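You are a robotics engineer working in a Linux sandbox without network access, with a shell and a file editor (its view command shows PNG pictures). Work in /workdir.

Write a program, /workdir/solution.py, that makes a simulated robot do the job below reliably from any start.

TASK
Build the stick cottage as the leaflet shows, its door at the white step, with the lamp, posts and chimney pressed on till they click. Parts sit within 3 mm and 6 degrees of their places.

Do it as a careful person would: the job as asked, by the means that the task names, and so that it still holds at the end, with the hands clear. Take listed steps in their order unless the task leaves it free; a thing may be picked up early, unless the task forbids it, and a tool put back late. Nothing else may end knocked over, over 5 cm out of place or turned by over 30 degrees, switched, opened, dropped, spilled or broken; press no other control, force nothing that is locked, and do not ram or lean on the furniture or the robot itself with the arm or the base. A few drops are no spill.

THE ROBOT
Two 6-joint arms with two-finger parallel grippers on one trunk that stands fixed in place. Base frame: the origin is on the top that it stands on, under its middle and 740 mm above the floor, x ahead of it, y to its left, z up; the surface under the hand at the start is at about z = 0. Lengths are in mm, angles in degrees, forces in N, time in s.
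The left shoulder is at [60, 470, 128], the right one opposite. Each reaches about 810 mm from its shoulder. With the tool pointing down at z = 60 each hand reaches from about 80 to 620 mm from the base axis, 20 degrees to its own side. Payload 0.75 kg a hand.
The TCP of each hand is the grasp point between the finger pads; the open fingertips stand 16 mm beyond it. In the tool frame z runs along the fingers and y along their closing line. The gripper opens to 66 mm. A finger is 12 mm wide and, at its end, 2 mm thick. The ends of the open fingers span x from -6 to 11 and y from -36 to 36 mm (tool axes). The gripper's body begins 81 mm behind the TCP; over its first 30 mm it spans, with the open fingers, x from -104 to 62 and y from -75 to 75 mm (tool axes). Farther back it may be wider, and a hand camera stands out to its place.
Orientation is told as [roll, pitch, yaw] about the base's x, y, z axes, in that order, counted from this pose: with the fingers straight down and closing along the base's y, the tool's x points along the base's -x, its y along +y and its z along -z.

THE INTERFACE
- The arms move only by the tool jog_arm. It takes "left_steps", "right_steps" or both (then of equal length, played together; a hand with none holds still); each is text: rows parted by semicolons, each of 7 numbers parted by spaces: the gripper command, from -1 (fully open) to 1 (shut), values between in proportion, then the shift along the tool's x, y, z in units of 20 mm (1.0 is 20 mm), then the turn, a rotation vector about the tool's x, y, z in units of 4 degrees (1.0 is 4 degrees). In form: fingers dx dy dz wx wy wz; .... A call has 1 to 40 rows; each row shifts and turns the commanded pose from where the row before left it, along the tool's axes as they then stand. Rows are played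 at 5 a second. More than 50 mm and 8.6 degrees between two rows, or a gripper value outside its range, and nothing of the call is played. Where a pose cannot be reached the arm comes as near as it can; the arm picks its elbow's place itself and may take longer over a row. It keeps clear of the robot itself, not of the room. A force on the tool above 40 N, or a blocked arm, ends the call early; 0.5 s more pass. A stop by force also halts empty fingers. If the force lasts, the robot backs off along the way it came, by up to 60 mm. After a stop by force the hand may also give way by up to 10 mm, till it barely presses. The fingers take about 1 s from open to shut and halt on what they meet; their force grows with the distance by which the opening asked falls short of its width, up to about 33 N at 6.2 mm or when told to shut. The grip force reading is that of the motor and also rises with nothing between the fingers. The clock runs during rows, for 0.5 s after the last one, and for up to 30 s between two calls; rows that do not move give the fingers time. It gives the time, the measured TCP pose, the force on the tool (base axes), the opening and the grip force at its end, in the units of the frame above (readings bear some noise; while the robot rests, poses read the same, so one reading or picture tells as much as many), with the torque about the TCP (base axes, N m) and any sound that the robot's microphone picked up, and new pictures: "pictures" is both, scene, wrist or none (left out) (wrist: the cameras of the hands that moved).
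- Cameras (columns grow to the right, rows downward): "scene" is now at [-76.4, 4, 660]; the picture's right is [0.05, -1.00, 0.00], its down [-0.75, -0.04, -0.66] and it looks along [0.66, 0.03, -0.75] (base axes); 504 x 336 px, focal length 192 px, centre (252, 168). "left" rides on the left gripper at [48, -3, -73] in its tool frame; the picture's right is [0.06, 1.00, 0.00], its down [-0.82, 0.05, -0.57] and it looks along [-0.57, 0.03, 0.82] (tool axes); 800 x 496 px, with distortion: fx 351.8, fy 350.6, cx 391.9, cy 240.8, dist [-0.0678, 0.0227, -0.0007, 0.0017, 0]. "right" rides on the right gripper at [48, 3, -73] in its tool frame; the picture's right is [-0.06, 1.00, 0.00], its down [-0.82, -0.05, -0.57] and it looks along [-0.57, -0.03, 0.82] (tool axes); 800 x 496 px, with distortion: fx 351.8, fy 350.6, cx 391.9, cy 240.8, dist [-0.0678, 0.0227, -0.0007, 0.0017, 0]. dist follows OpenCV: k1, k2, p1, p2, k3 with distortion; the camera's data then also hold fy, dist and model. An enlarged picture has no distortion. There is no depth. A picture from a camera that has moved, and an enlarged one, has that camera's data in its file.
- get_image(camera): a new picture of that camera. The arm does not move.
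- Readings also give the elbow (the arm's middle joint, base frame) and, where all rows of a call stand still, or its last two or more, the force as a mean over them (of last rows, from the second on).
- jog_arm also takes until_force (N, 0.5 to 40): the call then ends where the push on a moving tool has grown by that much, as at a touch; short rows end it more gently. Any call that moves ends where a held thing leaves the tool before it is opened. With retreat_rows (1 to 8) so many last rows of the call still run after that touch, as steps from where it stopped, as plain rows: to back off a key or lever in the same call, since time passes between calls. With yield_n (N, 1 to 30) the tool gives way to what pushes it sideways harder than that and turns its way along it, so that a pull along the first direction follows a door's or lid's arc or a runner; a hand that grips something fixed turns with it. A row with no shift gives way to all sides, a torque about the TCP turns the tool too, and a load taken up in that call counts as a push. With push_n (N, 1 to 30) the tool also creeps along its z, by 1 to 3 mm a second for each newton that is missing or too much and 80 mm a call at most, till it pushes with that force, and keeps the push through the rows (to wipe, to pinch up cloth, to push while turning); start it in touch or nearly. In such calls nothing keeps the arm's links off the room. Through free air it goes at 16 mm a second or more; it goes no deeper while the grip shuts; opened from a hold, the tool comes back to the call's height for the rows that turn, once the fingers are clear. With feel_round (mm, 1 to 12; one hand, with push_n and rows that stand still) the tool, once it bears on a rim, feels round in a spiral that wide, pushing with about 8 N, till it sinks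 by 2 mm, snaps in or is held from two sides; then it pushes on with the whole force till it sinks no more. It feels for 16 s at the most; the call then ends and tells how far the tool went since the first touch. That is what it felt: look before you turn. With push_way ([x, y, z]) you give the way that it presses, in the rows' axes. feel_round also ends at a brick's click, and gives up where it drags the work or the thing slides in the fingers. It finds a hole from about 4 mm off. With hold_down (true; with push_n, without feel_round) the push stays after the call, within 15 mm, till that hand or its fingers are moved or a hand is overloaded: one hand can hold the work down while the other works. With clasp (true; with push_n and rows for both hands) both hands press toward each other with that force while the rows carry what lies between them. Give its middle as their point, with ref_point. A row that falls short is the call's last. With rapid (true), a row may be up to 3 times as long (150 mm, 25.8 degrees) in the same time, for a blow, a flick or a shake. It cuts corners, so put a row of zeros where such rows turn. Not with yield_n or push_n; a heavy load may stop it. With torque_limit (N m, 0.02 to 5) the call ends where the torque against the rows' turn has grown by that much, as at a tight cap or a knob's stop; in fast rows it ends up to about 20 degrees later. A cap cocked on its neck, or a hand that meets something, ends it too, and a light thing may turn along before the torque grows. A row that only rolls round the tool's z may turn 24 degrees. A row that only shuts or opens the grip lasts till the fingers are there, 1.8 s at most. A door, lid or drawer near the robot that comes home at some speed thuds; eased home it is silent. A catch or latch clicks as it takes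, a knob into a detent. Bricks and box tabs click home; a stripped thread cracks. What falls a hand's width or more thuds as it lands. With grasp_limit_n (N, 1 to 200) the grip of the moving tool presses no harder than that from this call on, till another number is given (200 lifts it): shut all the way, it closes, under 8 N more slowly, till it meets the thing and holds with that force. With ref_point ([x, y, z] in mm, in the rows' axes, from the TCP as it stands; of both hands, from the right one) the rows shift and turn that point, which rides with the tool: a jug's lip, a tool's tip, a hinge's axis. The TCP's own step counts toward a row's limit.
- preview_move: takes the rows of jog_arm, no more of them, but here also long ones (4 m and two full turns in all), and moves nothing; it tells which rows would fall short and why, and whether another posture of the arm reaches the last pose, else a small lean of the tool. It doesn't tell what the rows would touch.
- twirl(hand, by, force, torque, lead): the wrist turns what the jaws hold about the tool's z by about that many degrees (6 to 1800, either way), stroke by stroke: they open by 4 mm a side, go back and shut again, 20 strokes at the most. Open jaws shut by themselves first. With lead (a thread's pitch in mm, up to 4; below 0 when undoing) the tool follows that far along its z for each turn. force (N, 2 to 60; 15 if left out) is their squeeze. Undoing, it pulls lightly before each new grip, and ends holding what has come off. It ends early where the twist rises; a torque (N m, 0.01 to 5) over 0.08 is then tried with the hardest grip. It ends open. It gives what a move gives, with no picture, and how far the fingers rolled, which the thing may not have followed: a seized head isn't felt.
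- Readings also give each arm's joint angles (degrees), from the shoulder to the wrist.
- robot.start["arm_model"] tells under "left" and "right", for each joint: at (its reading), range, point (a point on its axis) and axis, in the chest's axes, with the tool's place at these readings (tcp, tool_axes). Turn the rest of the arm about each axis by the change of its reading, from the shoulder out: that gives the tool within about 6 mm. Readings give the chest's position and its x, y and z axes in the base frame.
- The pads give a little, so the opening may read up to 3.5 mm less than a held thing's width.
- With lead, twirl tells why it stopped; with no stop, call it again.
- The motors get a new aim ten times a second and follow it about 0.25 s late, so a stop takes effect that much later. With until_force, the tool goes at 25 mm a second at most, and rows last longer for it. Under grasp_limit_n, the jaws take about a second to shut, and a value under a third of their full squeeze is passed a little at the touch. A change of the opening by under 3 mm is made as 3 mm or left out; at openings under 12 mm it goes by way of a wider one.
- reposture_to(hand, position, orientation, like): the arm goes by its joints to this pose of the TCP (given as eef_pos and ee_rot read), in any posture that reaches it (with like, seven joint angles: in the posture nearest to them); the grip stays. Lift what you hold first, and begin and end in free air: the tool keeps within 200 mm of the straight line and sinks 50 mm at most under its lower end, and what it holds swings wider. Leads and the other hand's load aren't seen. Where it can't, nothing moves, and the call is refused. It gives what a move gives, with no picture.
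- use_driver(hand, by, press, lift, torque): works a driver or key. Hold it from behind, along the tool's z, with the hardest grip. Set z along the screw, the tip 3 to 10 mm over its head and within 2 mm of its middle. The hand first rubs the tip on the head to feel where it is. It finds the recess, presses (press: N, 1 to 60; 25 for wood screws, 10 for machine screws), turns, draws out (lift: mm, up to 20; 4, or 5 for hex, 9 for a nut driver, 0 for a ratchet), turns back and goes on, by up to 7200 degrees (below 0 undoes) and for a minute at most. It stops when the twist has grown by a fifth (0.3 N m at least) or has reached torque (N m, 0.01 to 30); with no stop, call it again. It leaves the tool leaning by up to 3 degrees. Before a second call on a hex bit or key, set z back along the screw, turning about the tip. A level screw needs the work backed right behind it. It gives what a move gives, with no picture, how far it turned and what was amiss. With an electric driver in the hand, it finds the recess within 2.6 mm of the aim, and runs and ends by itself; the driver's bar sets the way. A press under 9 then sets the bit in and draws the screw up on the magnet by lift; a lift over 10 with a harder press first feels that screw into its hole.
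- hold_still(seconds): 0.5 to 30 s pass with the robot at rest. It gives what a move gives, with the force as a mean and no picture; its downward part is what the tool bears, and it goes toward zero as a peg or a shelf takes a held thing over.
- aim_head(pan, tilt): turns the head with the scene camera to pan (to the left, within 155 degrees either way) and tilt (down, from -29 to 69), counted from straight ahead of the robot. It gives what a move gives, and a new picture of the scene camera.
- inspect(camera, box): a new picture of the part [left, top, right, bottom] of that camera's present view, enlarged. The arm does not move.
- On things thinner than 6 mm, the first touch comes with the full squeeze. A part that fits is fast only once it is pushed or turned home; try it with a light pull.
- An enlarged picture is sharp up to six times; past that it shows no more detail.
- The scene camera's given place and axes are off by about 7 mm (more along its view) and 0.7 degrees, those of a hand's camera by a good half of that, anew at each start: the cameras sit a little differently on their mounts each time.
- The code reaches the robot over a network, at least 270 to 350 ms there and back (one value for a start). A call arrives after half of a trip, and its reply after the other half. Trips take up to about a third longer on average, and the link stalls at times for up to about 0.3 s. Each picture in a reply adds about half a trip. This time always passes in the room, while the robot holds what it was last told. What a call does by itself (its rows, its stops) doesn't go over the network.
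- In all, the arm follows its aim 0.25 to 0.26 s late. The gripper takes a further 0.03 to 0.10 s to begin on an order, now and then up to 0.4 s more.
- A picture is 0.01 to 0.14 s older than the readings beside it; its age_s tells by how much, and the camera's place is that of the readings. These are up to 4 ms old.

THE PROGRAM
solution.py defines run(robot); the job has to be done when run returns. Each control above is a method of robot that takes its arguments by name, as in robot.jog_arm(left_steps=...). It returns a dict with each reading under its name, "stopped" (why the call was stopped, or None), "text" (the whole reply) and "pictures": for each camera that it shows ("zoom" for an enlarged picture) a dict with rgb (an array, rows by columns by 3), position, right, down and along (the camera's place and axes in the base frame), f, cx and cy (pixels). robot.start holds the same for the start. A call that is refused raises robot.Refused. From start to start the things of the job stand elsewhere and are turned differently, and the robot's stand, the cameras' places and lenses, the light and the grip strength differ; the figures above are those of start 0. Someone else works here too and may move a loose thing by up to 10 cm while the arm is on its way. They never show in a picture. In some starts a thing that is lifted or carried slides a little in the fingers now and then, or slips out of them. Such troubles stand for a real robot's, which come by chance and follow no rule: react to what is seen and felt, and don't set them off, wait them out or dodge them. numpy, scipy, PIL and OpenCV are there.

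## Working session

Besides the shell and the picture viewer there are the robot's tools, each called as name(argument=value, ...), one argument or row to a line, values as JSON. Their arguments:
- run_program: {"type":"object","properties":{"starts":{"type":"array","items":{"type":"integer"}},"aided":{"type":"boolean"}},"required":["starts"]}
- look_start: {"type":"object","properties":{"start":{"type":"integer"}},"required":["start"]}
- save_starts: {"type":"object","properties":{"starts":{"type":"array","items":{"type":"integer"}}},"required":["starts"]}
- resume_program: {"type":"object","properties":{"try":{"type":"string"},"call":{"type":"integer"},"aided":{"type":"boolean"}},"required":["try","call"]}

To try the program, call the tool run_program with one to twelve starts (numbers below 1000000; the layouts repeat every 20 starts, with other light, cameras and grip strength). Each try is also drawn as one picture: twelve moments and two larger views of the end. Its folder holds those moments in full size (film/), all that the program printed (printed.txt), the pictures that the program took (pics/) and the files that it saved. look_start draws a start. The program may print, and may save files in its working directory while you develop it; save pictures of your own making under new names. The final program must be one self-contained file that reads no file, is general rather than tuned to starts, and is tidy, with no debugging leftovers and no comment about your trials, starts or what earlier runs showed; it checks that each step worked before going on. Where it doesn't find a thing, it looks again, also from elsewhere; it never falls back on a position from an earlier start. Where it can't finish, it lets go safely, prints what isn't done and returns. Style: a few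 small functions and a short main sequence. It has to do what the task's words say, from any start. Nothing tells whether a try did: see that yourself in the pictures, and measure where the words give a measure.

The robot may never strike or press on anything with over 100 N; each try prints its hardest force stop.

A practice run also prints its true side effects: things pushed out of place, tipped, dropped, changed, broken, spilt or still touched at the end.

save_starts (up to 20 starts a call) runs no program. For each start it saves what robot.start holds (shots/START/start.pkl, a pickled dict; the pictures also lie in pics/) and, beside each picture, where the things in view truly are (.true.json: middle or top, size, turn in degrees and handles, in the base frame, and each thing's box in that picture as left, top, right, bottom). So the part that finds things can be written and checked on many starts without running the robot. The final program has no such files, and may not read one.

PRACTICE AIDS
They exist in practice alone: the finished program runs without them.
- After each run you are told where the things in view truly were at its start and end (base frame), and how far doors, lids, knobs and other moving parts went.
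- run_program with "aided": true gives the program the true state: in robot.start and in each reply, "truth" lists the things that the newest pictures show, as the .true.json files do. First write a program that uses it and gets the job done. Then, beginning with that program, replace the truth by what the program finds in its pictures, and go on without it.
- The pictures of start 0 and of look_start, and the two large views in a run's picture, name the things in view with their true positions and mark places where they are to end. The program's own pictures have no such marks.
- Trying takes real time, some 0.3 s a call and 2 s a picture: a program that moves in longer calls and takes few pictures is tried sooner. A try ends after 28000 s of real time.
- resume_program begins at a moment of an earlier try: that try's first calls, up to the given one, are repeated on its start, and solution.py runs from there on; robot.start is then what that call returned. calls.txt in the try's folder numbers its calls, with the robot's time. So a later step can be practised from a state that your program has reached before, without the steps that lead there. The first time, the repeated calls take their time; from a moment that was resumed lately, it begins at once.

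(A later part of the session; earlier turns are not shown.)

run_program(
  starts=[8000,8001,8002,8003,8004,8005,8006,8007,8008,8009,8010,8011],
)

```text
start 8000: the program ran to its end; ended at 835 s after 389 calls; force stops 0; side effects: none; picture: runs/078_start8000/film.png
truly, at the start (base frame, mm): cottage plot middle [367.0, -6.0, 29.0], turned -89.0 degrees; plain wall middle [422.0, 300.0, 54.0], turned 1.0 degrees; window wall middle [306.0, 237.0, 54.0], turned 1.0 degrees; window wall middle [435.0, -320.0, 54.0], turned 1.0 degrees; door wall middle [318.0, -322.0, 54.0], turned 1.0 degrees; cottage roof middle [416.0, -200.0, 50.0], turned -89.0 degrees; battery puck lamp middle [280.0, -158.0, 32.0], turned -89.0 degrees; grooved post middle [319.0, 118.0, 59.0], turned -89.0 degrees; grooved post middle [409.0, 120.0, 59.0], turned -89.0 degrees; grooved post middle [318.0, 173.0, 59.0], turned -89.0 degrees; grooved post middle [408.0, 175.0, 59.0], turned -89.0 degrees; chimney stack middle [282.0, -243.0, 34.0], turned -89.0 degrees; blue craft board middle [367.0, -6.0, 16.0], turned -89.0 degrees; stick cottage leaflet middle [647.0, -46.0, 133.0], turned -90.0 degrees
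truly, at the end (base frame, mm): cottage plot middle [368.0, 2.0, 29.0], turned -89.0 degrees; plain wall middle [412.0, 2.0, 68.0], turned -89.0 degrees; window wall middle [366.0, 47.0, 68.0], turned 1.0 degrees; window wall middle [368.0, -44.0, 68.0], turned -179.0 degrees; door wall middle [323.0, 1.0, 68.0], turned 91.0 degrees; cottage roof middle [367.0, 1.0, 125.0], turned -89.0 degrees; battery puck lamp middle [368.0, 2.0, 46.0], turned -89.0 degrees; grooved post middle [324.0, -44.0, 63.0], turned -88.0 degrees; grooved post middle [414.0, -42.0, 63.0], turned -90.0 degrees; grooved post middle [322.0, 46.0, 63.0], turned -89.0 degrees; grooved post middle [412.0, 47.0, 63.0], turned -89.0 degrees; chimney stack middle [368.0, -30.0, 160.0], turned -88.0 degrees; blue craft board middle [367.0, -6.0, 16.0], turned -89.0 degrees; stick cottage leaflet middle [647.0, -46.0, 133.0], turned -90.0 degrees

start 8001: the program ran to its end; ended at 729 s after 368 calls; force stops 0; side effects: none; picture: runs/078_start8001/film.png
truly, at the start (base frame, mm): cottage plot middle [315.0, 52.0, 29.0], turned -90.0 degrees; plain wall middle [376.0, 357.0, 54.0], turned 0.0 degrees; window wall middle [259.0, 296.0, 54.0], turned 0.0 degrees; window wall middle [378.0, -263.0, 54.0], turned 0.0 degrees; door wall middle [261.0, -264.0, 54.0], turned 0.0 degrees; cottage roof middle [361.0, -143.0, 50.0], turned -90.0 degrees; battery puck lamp middle [226.0, -99.0, 32.0], turned -90.0 degrees; grooved post middle [270.0, 176.0, 59.0], turned -90.0 degrees; grooved post middle [360.0, 177.0, 59.0], turned -90.0 degrees; grooved post middle [269.0, 231.0, 59.0], turned -90.0 degrees; grooved post middle [359.0, 232.0, 59.0], turned -90.0 degrees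; chimney stack middle [226.0, -184.0, 34.0], turned -90.0 degrees; blue craft board middle [315.0, 52.0, 16.0], turned -90.0 degrees; stick cottage leaflet middle [587.0, -18.0, 133.0], turned -90.0 degrees
truly, at the end (base frame, mm): cottage plot middle [313.0, 54.0, 29.0], turned -90.0 degrees; plain wall middle [358.0, 54.0, 68.0], turned 90.0 degrees; window wall middle [314.0, 99.0, 68.0], turned 0.0 degrees; window wall middle [313.0, 9.0, 68.0], turned 0.0 degrees; door wall middle [268.0, 54.0, 68.0], turned 90.0 degrees; cottage roof middle [314.0, 54.0, 125.0], turned -90.0 degrees; battery puck lamp middle [313.0, 54.0, 46.0], turned -91.0 degrees; grooved post middle [268.0, 9.0, 63.0], turned -89.0 degrees; grooved post middle [358.0, 9.0, 63.0], turned -89.0 degrees; grooved post middle [268.0, 99.0, 63.0], turned -90.0 degrees; grooved post middle [358.0, 99.0, 63.0], turned -91.0 degrees; chimney stack middle [314.0, 23.0, 160.0], turned -90.0 degrees; blue craft board middle [315.0, 52.0, 16.0], turned -90.0 degrees; stick cottage leaflet middle [587.0, -18.0, 133.0], turned -90.0 degrees

start 8002: the program ran to its end; ended at 902 s after 423 calls; force stops 0; side effects: none; picture: runs/078_start8002/film.png
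truly, at the start (base frame, mm): cottage plot middle [317.0, 17.0, 29.0], turned -89.0 degrees; plain wall middle [375.0, 323.0, 54.0], turned 1.0 degrees; window wall middle [259.0, 261.0, 54.0], turned 1.0 degrees; window wall middle [384.0, -297.0, 54.0], turned 1.0 degrees; door wall middle [267.0, -299.0, 54.0], turned 1.0 degrees; cottage roof middle [365.0, -178.0, 50.0], turned -89.0 degrees; battery puck lamp middle [230.0, -135.0, 32.0], turned -89.0 degrees; grooved post middle [270.0, 141.0, 59.0], turned -89.0 degrees; grooved post middle [360.0, 142.0, 59.0], turned -89.0 degrees; grooved post middle [270.0, 196.0, 59.0], turned -89.0 degrees; grooved post middle [360.0, 197.0, 59.0], turned -89.0 degrees; chimney stack middle [231.0, -220.0, 34.0], turned -89.0 degrees; blue craft board middle [317.0, 17.0, 16.0], turned -89.0 degrees; stick cottage leaflet middle [589.0, 16.0, 133.0], turned -90.0 degrees
truly, at the end (base frame, mm): cottage plot middle [312.0, 15.0, 29.0], turned -89.0 degrees; plain wall middle [358.0, 16.0, 68.0], turned -89.0 degrees; window wall middle [312.0, 59.0, 68.0], turned 1.0 degrees; window wall middle [314.0, -31.0, 68.0], turned 1.0 degrees; door wall middle [267.0, 13.0, 68.0], turned 91.0 degrees; cottage roof middle [312.0, 15.0, 125.0], turned -88.0 degrees; battery puck lamp middle [312.0, 15.0, 46.0], turned -100.0 degrees; grooved post middle [269.0, -31.0, 63.0], turned -89.0 degrees; grooved post middle [358.0, -29.0, 63.0], turned -88.0 degrees; grooved post middle [266.0, 59.0, 63.0], turned -89.0 degrees; grooved post middle [356.0, 61.0, 63.0], turned -90.0 degrees; chimney stack middle [314.0, -16.0, 160.0], turned -88.0 degrees; blue craft board middle [317.0, 17.0, 16.0], turned -89.0 degrees; stick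 cottage leaflet middle [589.0, 16.0, 133.0], turned -90.0 degrees

start 8003: the program ran to its end; ended at 789 s after 373 calls; force stops 0; side effects: none; picture: runs/078_start8003/film.png
truly, at the start (base frame, mm): cottage plot middle [364.0, -70.0, 29.0], turned -90.0 degrees; plain wall middle [426.0, 235.0, 54.0], turned 0.0 degrees; window wall middle [309.0, 175.0, 54.0], turned 0.0 degrees; window wall middle [426.0, -385.0, 54.0], turned 0.0 degrees; door wall middle [309.0, -385.0, 54.0], turned 0.0 degrees; cottage roof middle [409.0, -265.0, 50.0], turned -90.0 degrees; battery puck lamp middle [274.0, -220.0, 32.0], turned -90.0 degrees; grooved post middle [319.0, 55.0, 59.0], turned -90.0 degrees; grooved post middle [409.0, 55.0, 59.0], turned -90.0 degrees; grooved post middle [319.0, 110.0, 59.0], turned -90.0 degrees; grooved post middle [409.0, 110.0, 59.0], turned -90.0 degrees; chimney stack middle [274.0, -305.0, 34.0], turned -90.0 degrees; blue craft board middle [364.0, -70.0, 16.0], turned -90.0 degrees; stick cottage leaflet middle [643.0, -95.0, 133.0], turned -88.0 degrees
truly, at the end (base frame, mm): cottage plot middle [365.0, -66.0, 29.0], turned -90.0 degrees; plain wall middle [410.0, -66.0, 68.0], turned -90.0 degrees; window wall middle [366.0, -21.0, 68.0], turned 0.0 degrees; window wall middle [364.0, -111.0, 68.0], turned 0.0 degrees; door wall middle [320.0, -65.0, 68.0], turned 90.0 degrees; cottage roof middle [364.0, -65.0, 125.0], turned -90.0 degrees; battery puck lamp middle [365.0, -66.0, 46.0], turned -90.0 degrees; grooved post middle [320.0, -110.0, 63.0], turned -89.0 degrees; grooved post middle [410.0, -111.0, 63.0], turned -91.0 degrees; grooved post middle [320.0, -20.0, 63.0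], turned -89.0 degrees; grooved post middle [410.0, -21.0, 63.0], turned -90.0 degrees; chimney stack middle [364.0, -96.0, 160.0], turned -90.0 degrees; blue craft board middle [364.0, -70.0, 16.0], turned -90.0 degrees; stick cottage leaflet middle [643.0, -95.0, 133.0], turned -88.0 degrees

start 8004: the program ran to its end; ended at 775 s after 378 calls; force stops 0; side effects: none; picture: runs/078_start8004/film.png
truly, at the start (base frame, mm): cottage plot middle [364.0, 80.0, 29.0], turned -90.0 degrees; plain wall middle [426.0, 385.0, 54.0], turned 0.0 degrees; window wall middle [309.0, 325.0, 54.0], turned 0.0 degrees; window wall middle [426.0, -235.0, 54.0], turned 0.0 degrees; door wall middle [309.0, -235.0, 54.0], turned 0.0 degrees; cottage roof middle [409.0, -115.0, 50.0], turned -90.0 degrees; battery puck lamp middle [274.0, -70.0, 32.0], turned -90.0 degrees; grooved post middle [319.0, 205.0, 59.0], turned -90.0 degrees; grooved post middle [409.0, 205.0, 59.0], turned -90.0 degrees; grooved post middle [319.0, 260.0, 59.0], turned -90.0 degrees; grooved post middle [409.0, 260.0, 59.0], turned -90.0 degrees; chimney stack middle [274.0, -155.0, 34.0], turned -90.0 degrees; blue craft board middle [364.0, 80.0, 16.0], turned -90.0 degrees; stick cottage leaflet middle [638.0, -18.0, 133.0], turned -89.0 degrees
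truly, at the end (base frame, mm): cottage plot middle [355.0, 85.0, 29.0], turned -90.0 degrees; plain wall middle [400.0, 85.0, 68.0], turned 90.0 degrees; window wall middle [355.0, 130.0, 68.0], turned 0.0 degrees; window wall middle [356.0, 40.0, 68.0], turned 0.0 degrees; door wall middle [310.0, 85.0, 68.0], turned 90.0 degrees; cottage roof middle [356.0, 86.0, 125.0], turned -89.0 degrees; battery puck lamp middle [355.0, 85.0, 46.0], turned -87.0 degrees; grooved post middle [310.0, 40.0, 63.0], turned -90.0 degrees; grooved post middle [400.0, 40.0, 63.0], turned -90.0 degrees; grooved post middle [310.0, 130.0, 63.0], turned -90.0 degrees; grooved post middle [400.0, 130.0, 63.0], turned -91.0 degrees; chimney stack middle [356.0, 55.0, 160.0], turned -89.0 degrees; blue craft board middle [364.0, 80.0, 16.0], turned -90.0 degrees; stick cottage leaflet middle [638.0, -18.0, 133.0], turned -89.0 degrees

start 8005: the program ran to its end; ended at 757 s after 370 calls; force stops 0; side effects: none; picture: runs/078_start8005/film.png
truly, at the start (base frame, mm): cottage plot middle [264.0, -20.0, 29.0], turned -90.0 degrees; plain wall middle [326.0, 285.0, 54.0], turned 0.0 degrees; window wall middle [209.0, 225.0, 54.0], turned 0.0 degrees; window wall middle [326.0, -335.0, 54.0], turned 0.0 degrees; door wall middle [209.0, -335.0, 54.0], turned 0.0 degrees; cottage roof middle [309.0, -215.0, 50.0], turned -90.0 degrees; battery puck lamp middle [174.0, -170.0, 32.0], turned -90.0 degrees; grooved post middle [219.0, 105.0, 59.0], turned -90.0 degrees; grooved post middle [309.0, 105.0, 59.0], turned -90.0 degrees; grooved post middle [219.0, 160.0, 59.0], turned -90.0 degrees; grooved post middle [309.0, 160.0, 59.0], turned -90.0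 degrees; chimney stack middle [174.0, -255.0, 34.0], turned -90.0 degrees; blue craft board middle [264.0, -20.0, 16.0], turned -90.0 degrees; stick cottage leaflet middle [546.0, -7.0, 133.0], turned -91.0 degrees
truly, at the end (base frame, mm): cottage plot middle [262.0, -15.0, 29.0], turned -91.0 degrees; plain wall middle [307.0, -15.0, 68.0], turned -91.0 degrees; window wall middle [263.0, 30.0, 68.0], turned -1.0 degrees; window wall middle [261.0, -60.0, 68.0], turned -1.0 degrees; door wall middle [218.0, -15.0, 68.0], turned 89.0 degrees; cottage roof middle [262.0, -15.0, 125.0], turned -91.0 degrees; battery puck lamp middle [262.0, -15.0, 46.0], turned -79.0 degrees; grooved post middle [217.0, -60.0, 63.0], turned -90.0 degrees; grooved post middle [307.0, -61.0, 63.0], turned -91.0 degrees; grooved post middle [218.0, 30.0, 63.0], turned -90.0 degrees; grooved post middle [308.0, 29.0, 63.0], turned -91.0 degrees; chimney stack middle [262.0, -46.0, 160.0], turned -91.0 degrees; blue craft board middle [264.0, -20.0, 16.0], turned -90.0 degrees; stick cottage leaflet middle [546.0, -7.0, 133.0], turned -91.0 degrees
Setback with the lamp: it is not where it was. Looking again.

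start 8006: the program ran to its end; ended at 686 s after 357 calls; force stops 0; side effects: none; picture: runs/078_start8006/film.png
truly, at the start (base frame, mm): cottage plot middle [364.0, -20.0, 29.0], turned -90.0 degrees; plain wall middle [426.0, 285.0, 54.0], turned 0.0 degrees; window wall middle [309.0, 225.0, 54.0], turned 0.0 degrees; window wall middle [426.0, -335.0, 54.0], turned 0.0 degrees; door wall middle [309.0, -335.0, 54.0], turned 0.0 degrees; cottage roof middle [409.0, -215.0, 50.0], turned -90.0 degrees; battery puck lamp middle [274.0, -170.0, 32.0], turned -90.0 degrees; grooved post middle [319.0, 105.0, 59.0], turned -90.0 degrees; grooved post middle [409.0, 105.0, 59.0], turned -90.0 degrees; grooved post middle [319.0, 160.0, 59.0], turned -90.0 degrees; grooved post middle [409.0, 160.0, 59.0], turned -90.0 degrees; chimney stack middle [274.0, -255.0, 34.0], turned -90.0 degrees; blue craft board middle [364.0, -20.0, 16.0], turned -90.0 degrees; stick cottage leaflet middle [638.0, -30.0, 133.0], turned -93.0 degrees
truly, at the end (base frame, mm): cottage plot middle [364.0, -18.0, 29.0], turned -90.0 degrees; plain wall middle [409.0, -18.0, 68.0], turned -90.0 degrees; window wall middle [363.0, 27.0, 68.0], turned 0.0 degrees; window wall middle [364.0, -63.0, 68.0], turned 0.0 degrees; door wall middle [318.0, -17.0, 68.0], turned 90.0 degrees; cottage roof middle [364.0, -18.0, 125.0], turned -90.0 degrees; battery puck lamp middle [364.0, -18.0, 46.0], turned -89.0 degrees; grooved post middle [318.0, -63.0, 63.0], turned -89.0 degrees; grooved post middle [408.0, -63.0, 63.0], turned -91.0 degrees; grooved post middle [319.0, 27.0, 63.0], turned -89.0 degrees; grooved post middle [409.0, 27.0, 63.0], turned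 -91.0 degrees; chimney stack middle [364.0, -49.0, 160.0], turned -90.0 degrees; blue craft board middle [364.0, -20.0, 16.0], turned -90.0 degrees; stick cottage leaflet middle [638.0, -30.0, 133.0], turned -93.0 degrees

start 8007: the program ran to its end; ended at 725 s after 365 calls; force stops 0; side effects: none; picture: runs/078_start8007/film.png
truly, at the start (base frame, mm): cottage plot middle [264.0, 30.0, 29.0], turned -90.0 degrees; plain wall middle [326.0, 335.0, 54.0], turned 0.0 degrees; window wall middle [209.0, 275.0, 54.0], turned 0.0 degrees; window wall middle [326.0, -285.0, 54.0], turned 0.0 degrees; door wall middle [209.0, -285.0, 54.0], turned 0.0 degrees; cottage roof middle [309.0, -165.0, 50.0], turned -90.0 degrees; battery puck lamp middle [174.0, -120.0, 32.0], turned -90.0 degrees; grooved post middle [219.0, 155.0, 59.0], turned -90.0 degrees; grooved post middle [309.0, 155.0, 59.0], turned -90.0 degrees; grooved post middle [219.0, 210.0, 59.0], turned -90.0 degrees; grooved post middle [309.0, 210.0, 59.0], turned -90.0 degrees; chimney stack middle [174.0, -205.0, 34.0], turned -90.0 degrees; blue craft board middle [264.0, 30.0, 16.0], turned -90.0 degrees; stick cottage leaflet middle [537.0, 3.0, 133.0], turned -88.0 degrees
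truly, at the end (base frame, mm): cottage plot middle [263.0, 34.0, 29.0], turned -91.0 degrees; plain wall middle [308.0, 34.0, 68.0], turned 90.0 degrees; window wall middle [263.0, 79.0, 68.0], turned -1.0 degrees; window wall middle [263.0, -10.0, 68.0], turned 0.0 degrees; door wall middle [218.0, 35.0, 68.0], turned 90.0 degrees; cottage roof middle [263.0, 35.0, 125.0], turned -90.0 degrees; battery puck lamp middle [263.0, 34.0, 46.0], turned -90.0 degrees; grooved post middle [217.0, -10.0, 63.0], turned -90.0 degrees; grooved post middle [307.0, -11.0, 63.0], turned -90.0 degrees; grooved post middle [218.0, 80.0, 63.0], turned -90.0 degrees; grooved post middle [308.0, 79.0, 63.0], turned -91.0 degrees; chimney stack middle [263.0, 4.0, 160.0], turned -90.0 degrees; blue craft board middle [264.0, 30.0, 16.0], turned -90.0 degrees; stick cottage leaflet middle [537.0, 3.0, 133.0], turned -88.0 degrees

start 8008: the program ran to its end; ended at 794 s after 394 calls; force stops 0; side effects: none; picture: runs/078_start8008/film.png
truly, at the start (base frame, mm): cottage plot middle [264.0, -20.0, 29.0], turned -90.0 degrees; plain wall middle [326.0, 285.0, 54.0], turned 0.0 degrees; window wall middle [209.0, 225.0, 54.0], turned 0.0 degrees; window wall middle [326.0, -335.0, 54.0], turned 0.0 degrees; door wall middle [209.0, -335.0, 54.0], turned 0.0 degrees; cottage roof middle [309.0, -215.0, 50.0], turned -90.0 degrees; battery puck lamp middle [174.0, -170.0, 32.0], turned -90.0 degrees; grooved post middle [219.0, 105.0, 59.0], turned -90.0 degrees; grooved post middle [309.0, 105.0, 59.0], turned -90.0 degrees; grooved post middle [219.0, 160.0, 59.0], turned -90.0 degrees; grooved post middle [309.0, 160.0, 59.0], turned -90.0 degrees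; chimney stack middle [174.0, -255.0, 34.0], turned -90.0 degrees; blue craft board middle [264.0, -20.0, 16.0], turned -90.0 degrees; stick cottage leaflet middle [548.0, 2.0, 133.0], turned -89.0 degrees
truly, at the end (base frame, mm): cottage plot middle [266.0, -16.0, 29.0], turned -90.0 degrees; plain wall middle [311.0, -16.0, 68.0], turned -90.0 degrees; window wall middle [267.0, 29.0, 68.0], turned 0.0 degrees; window wall middle [266.0, -61.0, 68.0], turned 0.0 degrees; door wall middle [221.0, -17.0, 68.0], turned 91.0 degrees; cottage roof middle [266.0, -17.0, 125.0], turned -90.0 degrees; battery puck lamp middle [266.0, -16.0, 46.0], turned -90.0 degrees; grooved post middle [222.0, -61.0, 63.0], turned -88.0 degrees; grooved post middle [312.0, -61.0, 63.0], turned -89.0 degrees; grooved post middle [221.0, 29.0, 63.0], turned -90.0 degrees; grooved post middle [311.0, 29.0, 63.0], turned -90.0 degrees; chimney stack middle [266.0, -48.0, 160.0], turned -89.0 degrees; blue craft board middle [264.0, -20.0, 16.0], turned -90.0 degrees; stick cottage leaflet middle [548.0, 2.0, 133.0], turned -89.0 degrees

start 8009: the program ran to its end; ended at 753 s after 375 calls; force stops 0; side effects: none; picture: runs/078_start8009/film.png
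truly, at the start (base frame, mm): cottage plot middle [314.0, 80.0, 29.0], turned -90.0 degrees; plain wall middle [376.0, 385.0, 54.0], turned 0.0 degrees; window wall middle [259.0, 325.0, 54.0], turned 0.0 degrees; window wall middle [376.0, -235.0, 54.0], turned 0.0 degrees; door wall middle [259.0, -235.0, 54.0], turned 0.0 degrees; cottage roof middle [359.0, -115.0, 50.0], turned -90.0 degrees; battery puck lamp middle [224.0, -70.0, 32.0], turned -90.0 degrees; grooved post middle [269.0, 205.0, 59.0], turned -90.0 degrees; grooved post middle [359.0, 205.0, 59.0], turned -90.0 degrees; grooved post middle [269.0, 260.0, 59.0], turned -90.0 degrees; grooved post middle [359.0, 260.0, 59.0], turned -90.0 degrees; chimney stack middle [224.0, -155.0, 34.0], turned -90.0 degrees; blue craft board middle [314.0, 80.0, 16.0], turned -90.0 degrees; stick cottage leaflet middle [589.0, 80.0, 133.0], turned -90.0 degrees
truly, at the end (base frame, mm): cottage plot middle [313.0, 81.0, 29.0], turned -90.0 degrees; plain wall middle [357.0, 80.0, 68.0], turned 90.0 degrees; window wall middle [313.0, 125.0, 68.0], turned 0.0 degrees; window wall middle [312.0, 36.0, 68.0], turned 0.0 degrees; door wall middle [268.0, 80.0, 68.0], turned 90.0 degrees; cottage roof middle [312.0, 80.0, 125.0], turned -90.0 degrees; battery puck lamp middle [313.0, 81.0, 46.0], turned -91.0 degrees; grooved post middle [267.0, 36.0, 63.0], turned -91.0 degrees; grooved post middle [357.0, 35.0, 63.0], turned -90.0 degrees; grooved post middle [268.0, 126.0, 63.0], turned -90.0 degrees; grooved post middle [358.0, 125.0, 63.0], turned -91.0 degrees; chimney stack middle [312.0, 49.0, 160.0], turned -90.0 degrees; blue craft board middle [314.0, 80.0, 16.0], turned -90.0 degrees; stick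 cottage leaflet middle [589.0, 80.0, 133.0], turned -90.0 degrees

start 8010: the program ran to its end; ended at 682 s after 359 calls; force stops 0; side effects: none; picture: runs/078_start8010/film.png
truly, at the start (base frame, mm): cottage plot middle [314.0, -20.0, 29.0], turned -90.0 degrees; plain wall middle [376.0, 285.0, 54.0], turned 0.0 degrees; window wall middle [259.0, 225.0, 54.0], turned 0.0 degrees; window wall middle [376.0, -335.0, 54.0], turned 0.0 degrees; door wall middle [259.0, -335.0, 54.0], turned 0.0 degrees; cottage roof middle [359.0, -215.0, 50.0], turned -90.0 degrees; battery puck lamp middle [224.0, -170.0, 32.0], turned -90.0 degrees; grooved post middle [269.0, 105.0, 59.0], turned -90.0 degrees; grooved post middle [359.0, 105.0, 59.0], turned -90.0 degrees; grooved post middle [269.0, 160.0, 59.0], turned -90.0 degrees; grooved post middle [359.0, 160.0, 59.0], turned -90.0 degrees; chimney stack middle [224.0, -255.0, 34.0], turned -90.0 degrees; blue craft board middle [314.0, -20.0, 16.0], turned -90.0 degrees; stick cottage leaflet middle [595.0, -9.0, 133.0], turned -92.0 degrees
truly, at the end (base frame, mm): cottage plot middle [310.0, -17.0, 29.0], turned -88.0 degrees; plain wall middle [355.0, -16.0, 68.0], turned -88.0 degrees; window wall middle [308.0, 28.0, 68.0], turned 2.0 degrees; window wall middle [312.0, -62.0, 68.0], turned 2.0 degrees; door wall middle [265.0, -18.0, 68.0], turned 92.0 degrees; cottage roof middle [310.0, -17.0, 125.0], turned -88.0 degrees; battery puck lamp middle [310.0, -17.0, 46.0], turned -88.0 degrees; grooved post middle [267.0, -64.0, 63.0], turned -87.0 degrees; grooved post middle [357.0, -61.0, 63.0], turned -88.0 degrees; grooved post middle [264.0, 26.0, 63.0], turned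 -88.0 degrees; grooved post middle [354.0, 29.0, 63.0], turned -89.0 degrees; chimney stack middle [311.0, -48.0, 160.0], turned -87.0 degrees; blue craft board middle [314.0, -20.0, 16.0], turned -90.0 degrees; stick cottage leaflet middle [595.0, -9.0, 133.0], turned -92.0 degrees

start 8011: the program ran to its end; ended at 739 s after 371 calls; force stops 0; side effects: none; picture: runs/078_start8011/film.png
truly, at the start (base frame, mm): cottage plot middle [364.0, 30.0, 29.0], turned -90.0 degrees; plain wall middle [426.0, 335.0, 54.0], turned 0.0 degrees; window wall middle [309.0, 275.0, 54.0], turned 0.0 degrees; window wall middle [426.0, -285.0, 54.0], turned 0.0 degrees; door wall middle [309.0, -285.0, 54.0], turned 0.0 degrees; cottage roof middle [409.0, -165.0, 50.0], turned -90.0 degrees; battery puck lamp middle [274.0, -120.0, 32.0], turned -90.0 degrees; grooved post middle [319.0, 155.0, 59.0], turned -90.0 degrees; grooved post middle [409.0, 155.0, 59.0], turned -90.0 degrees; grooved post middle [319.0, 210.0, 59.0], turned -90.0 degrees; grooved post middle [409.0, 210.0, 59.0], turned -90.0 degrees; chimney stack middle [274.0, -205.0, 34.0], turned -90.0 degrees; blue craft board middle [364.0, 30.0, 16.0], turned -90.0 degrees; stick cottage leaflet middle [641.0, 65.0, 133.0], turned -86.0 degrees
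truly, at the end (base frame, mm): cottage plot middle [359.0, 34.0, 29.0], turned -89.0 degrees; plain wall middle [405.0, 35.0, 68.0], turned -89.0 degrees; window wall middle [359.0, 79.0, 68.0], turned 1.0 degrees; window wall middle [360.0, -11.0, 68.0], turned 1.0 degrees; door wall middle [314.0, 33.0, 68.0], turned 91.0 degrees; cottage roof middle [359.0, 34.0, 125.0], turned -89.0 degrees; battery puck lamp middle [359.0, 34.0, 46.0], turned -92.0 degrees; grooved post middle [315.0, -12.0, 63.0], turned -89.0 degrees; grooved post middle [405.0, -10.0, 63.0], turned -89.0 degrees; grooved post middle [314.0, 78.0, 63.0], turned -89.0 degrees; grooved post middle [404.0, 80.0, 63.0], turned -90.0 degrees; chimney stack middle [359.0, 3.0, 160.0], turned -90.0 degrees; blue craft board middle [364.0, 30.0, 16.0], turned -90.0 degrees; stick cottage leaflet middle [641.0, 65.0, 133.0], turned -86.0 degrees
```

View /workdir/runs/078_start8005/film.png

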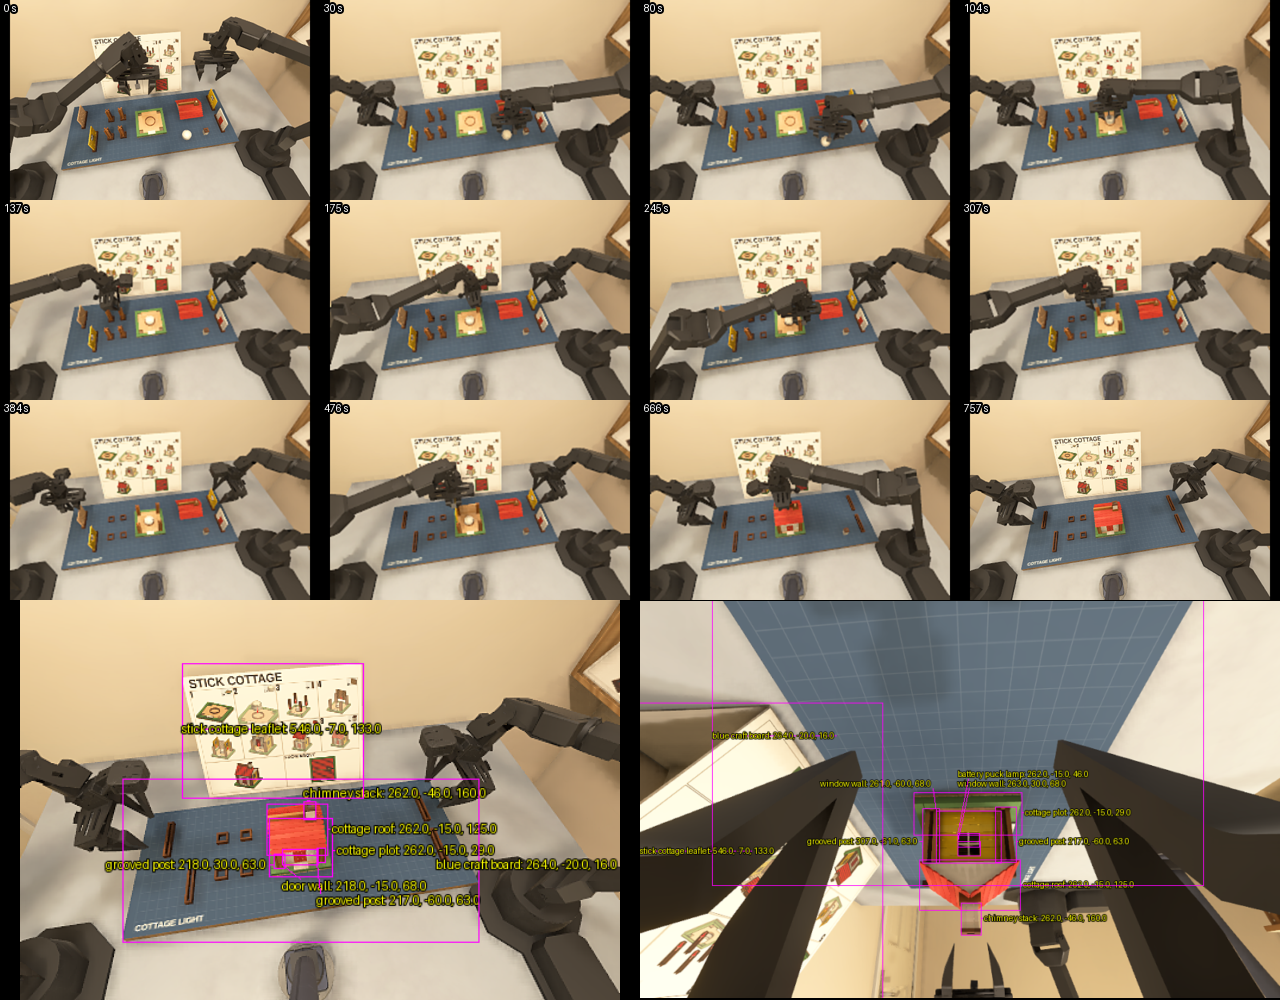

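```bash
cd /workdir && md5sum solution.py && cat runs/078_*/printed.txt
```

```text
431e633fbda99ec59635e9e21c161634  solution.py
Setback with the lamp: it is not where it was. Looking again.
```

```bash
cd /workdir && md5sum solution.py dev_bak_0512/final.py && wc -l solution.py && ls runs | tail -15
```

```text
431e633fbda99ec59635e9e21c161634  solution.py
431e633fbda99ec59635e9e21c161634  dev_bak_0512/final.py
1159 solution.py
077_start652781
077_start763899
077_start9
078_start8000
078_start8001
078_start8002
078_start8003
078_start8004
078_start8005
078_start8006
078_start8007
078_start8008
078_start8009
078_start8010
078_start8011
```

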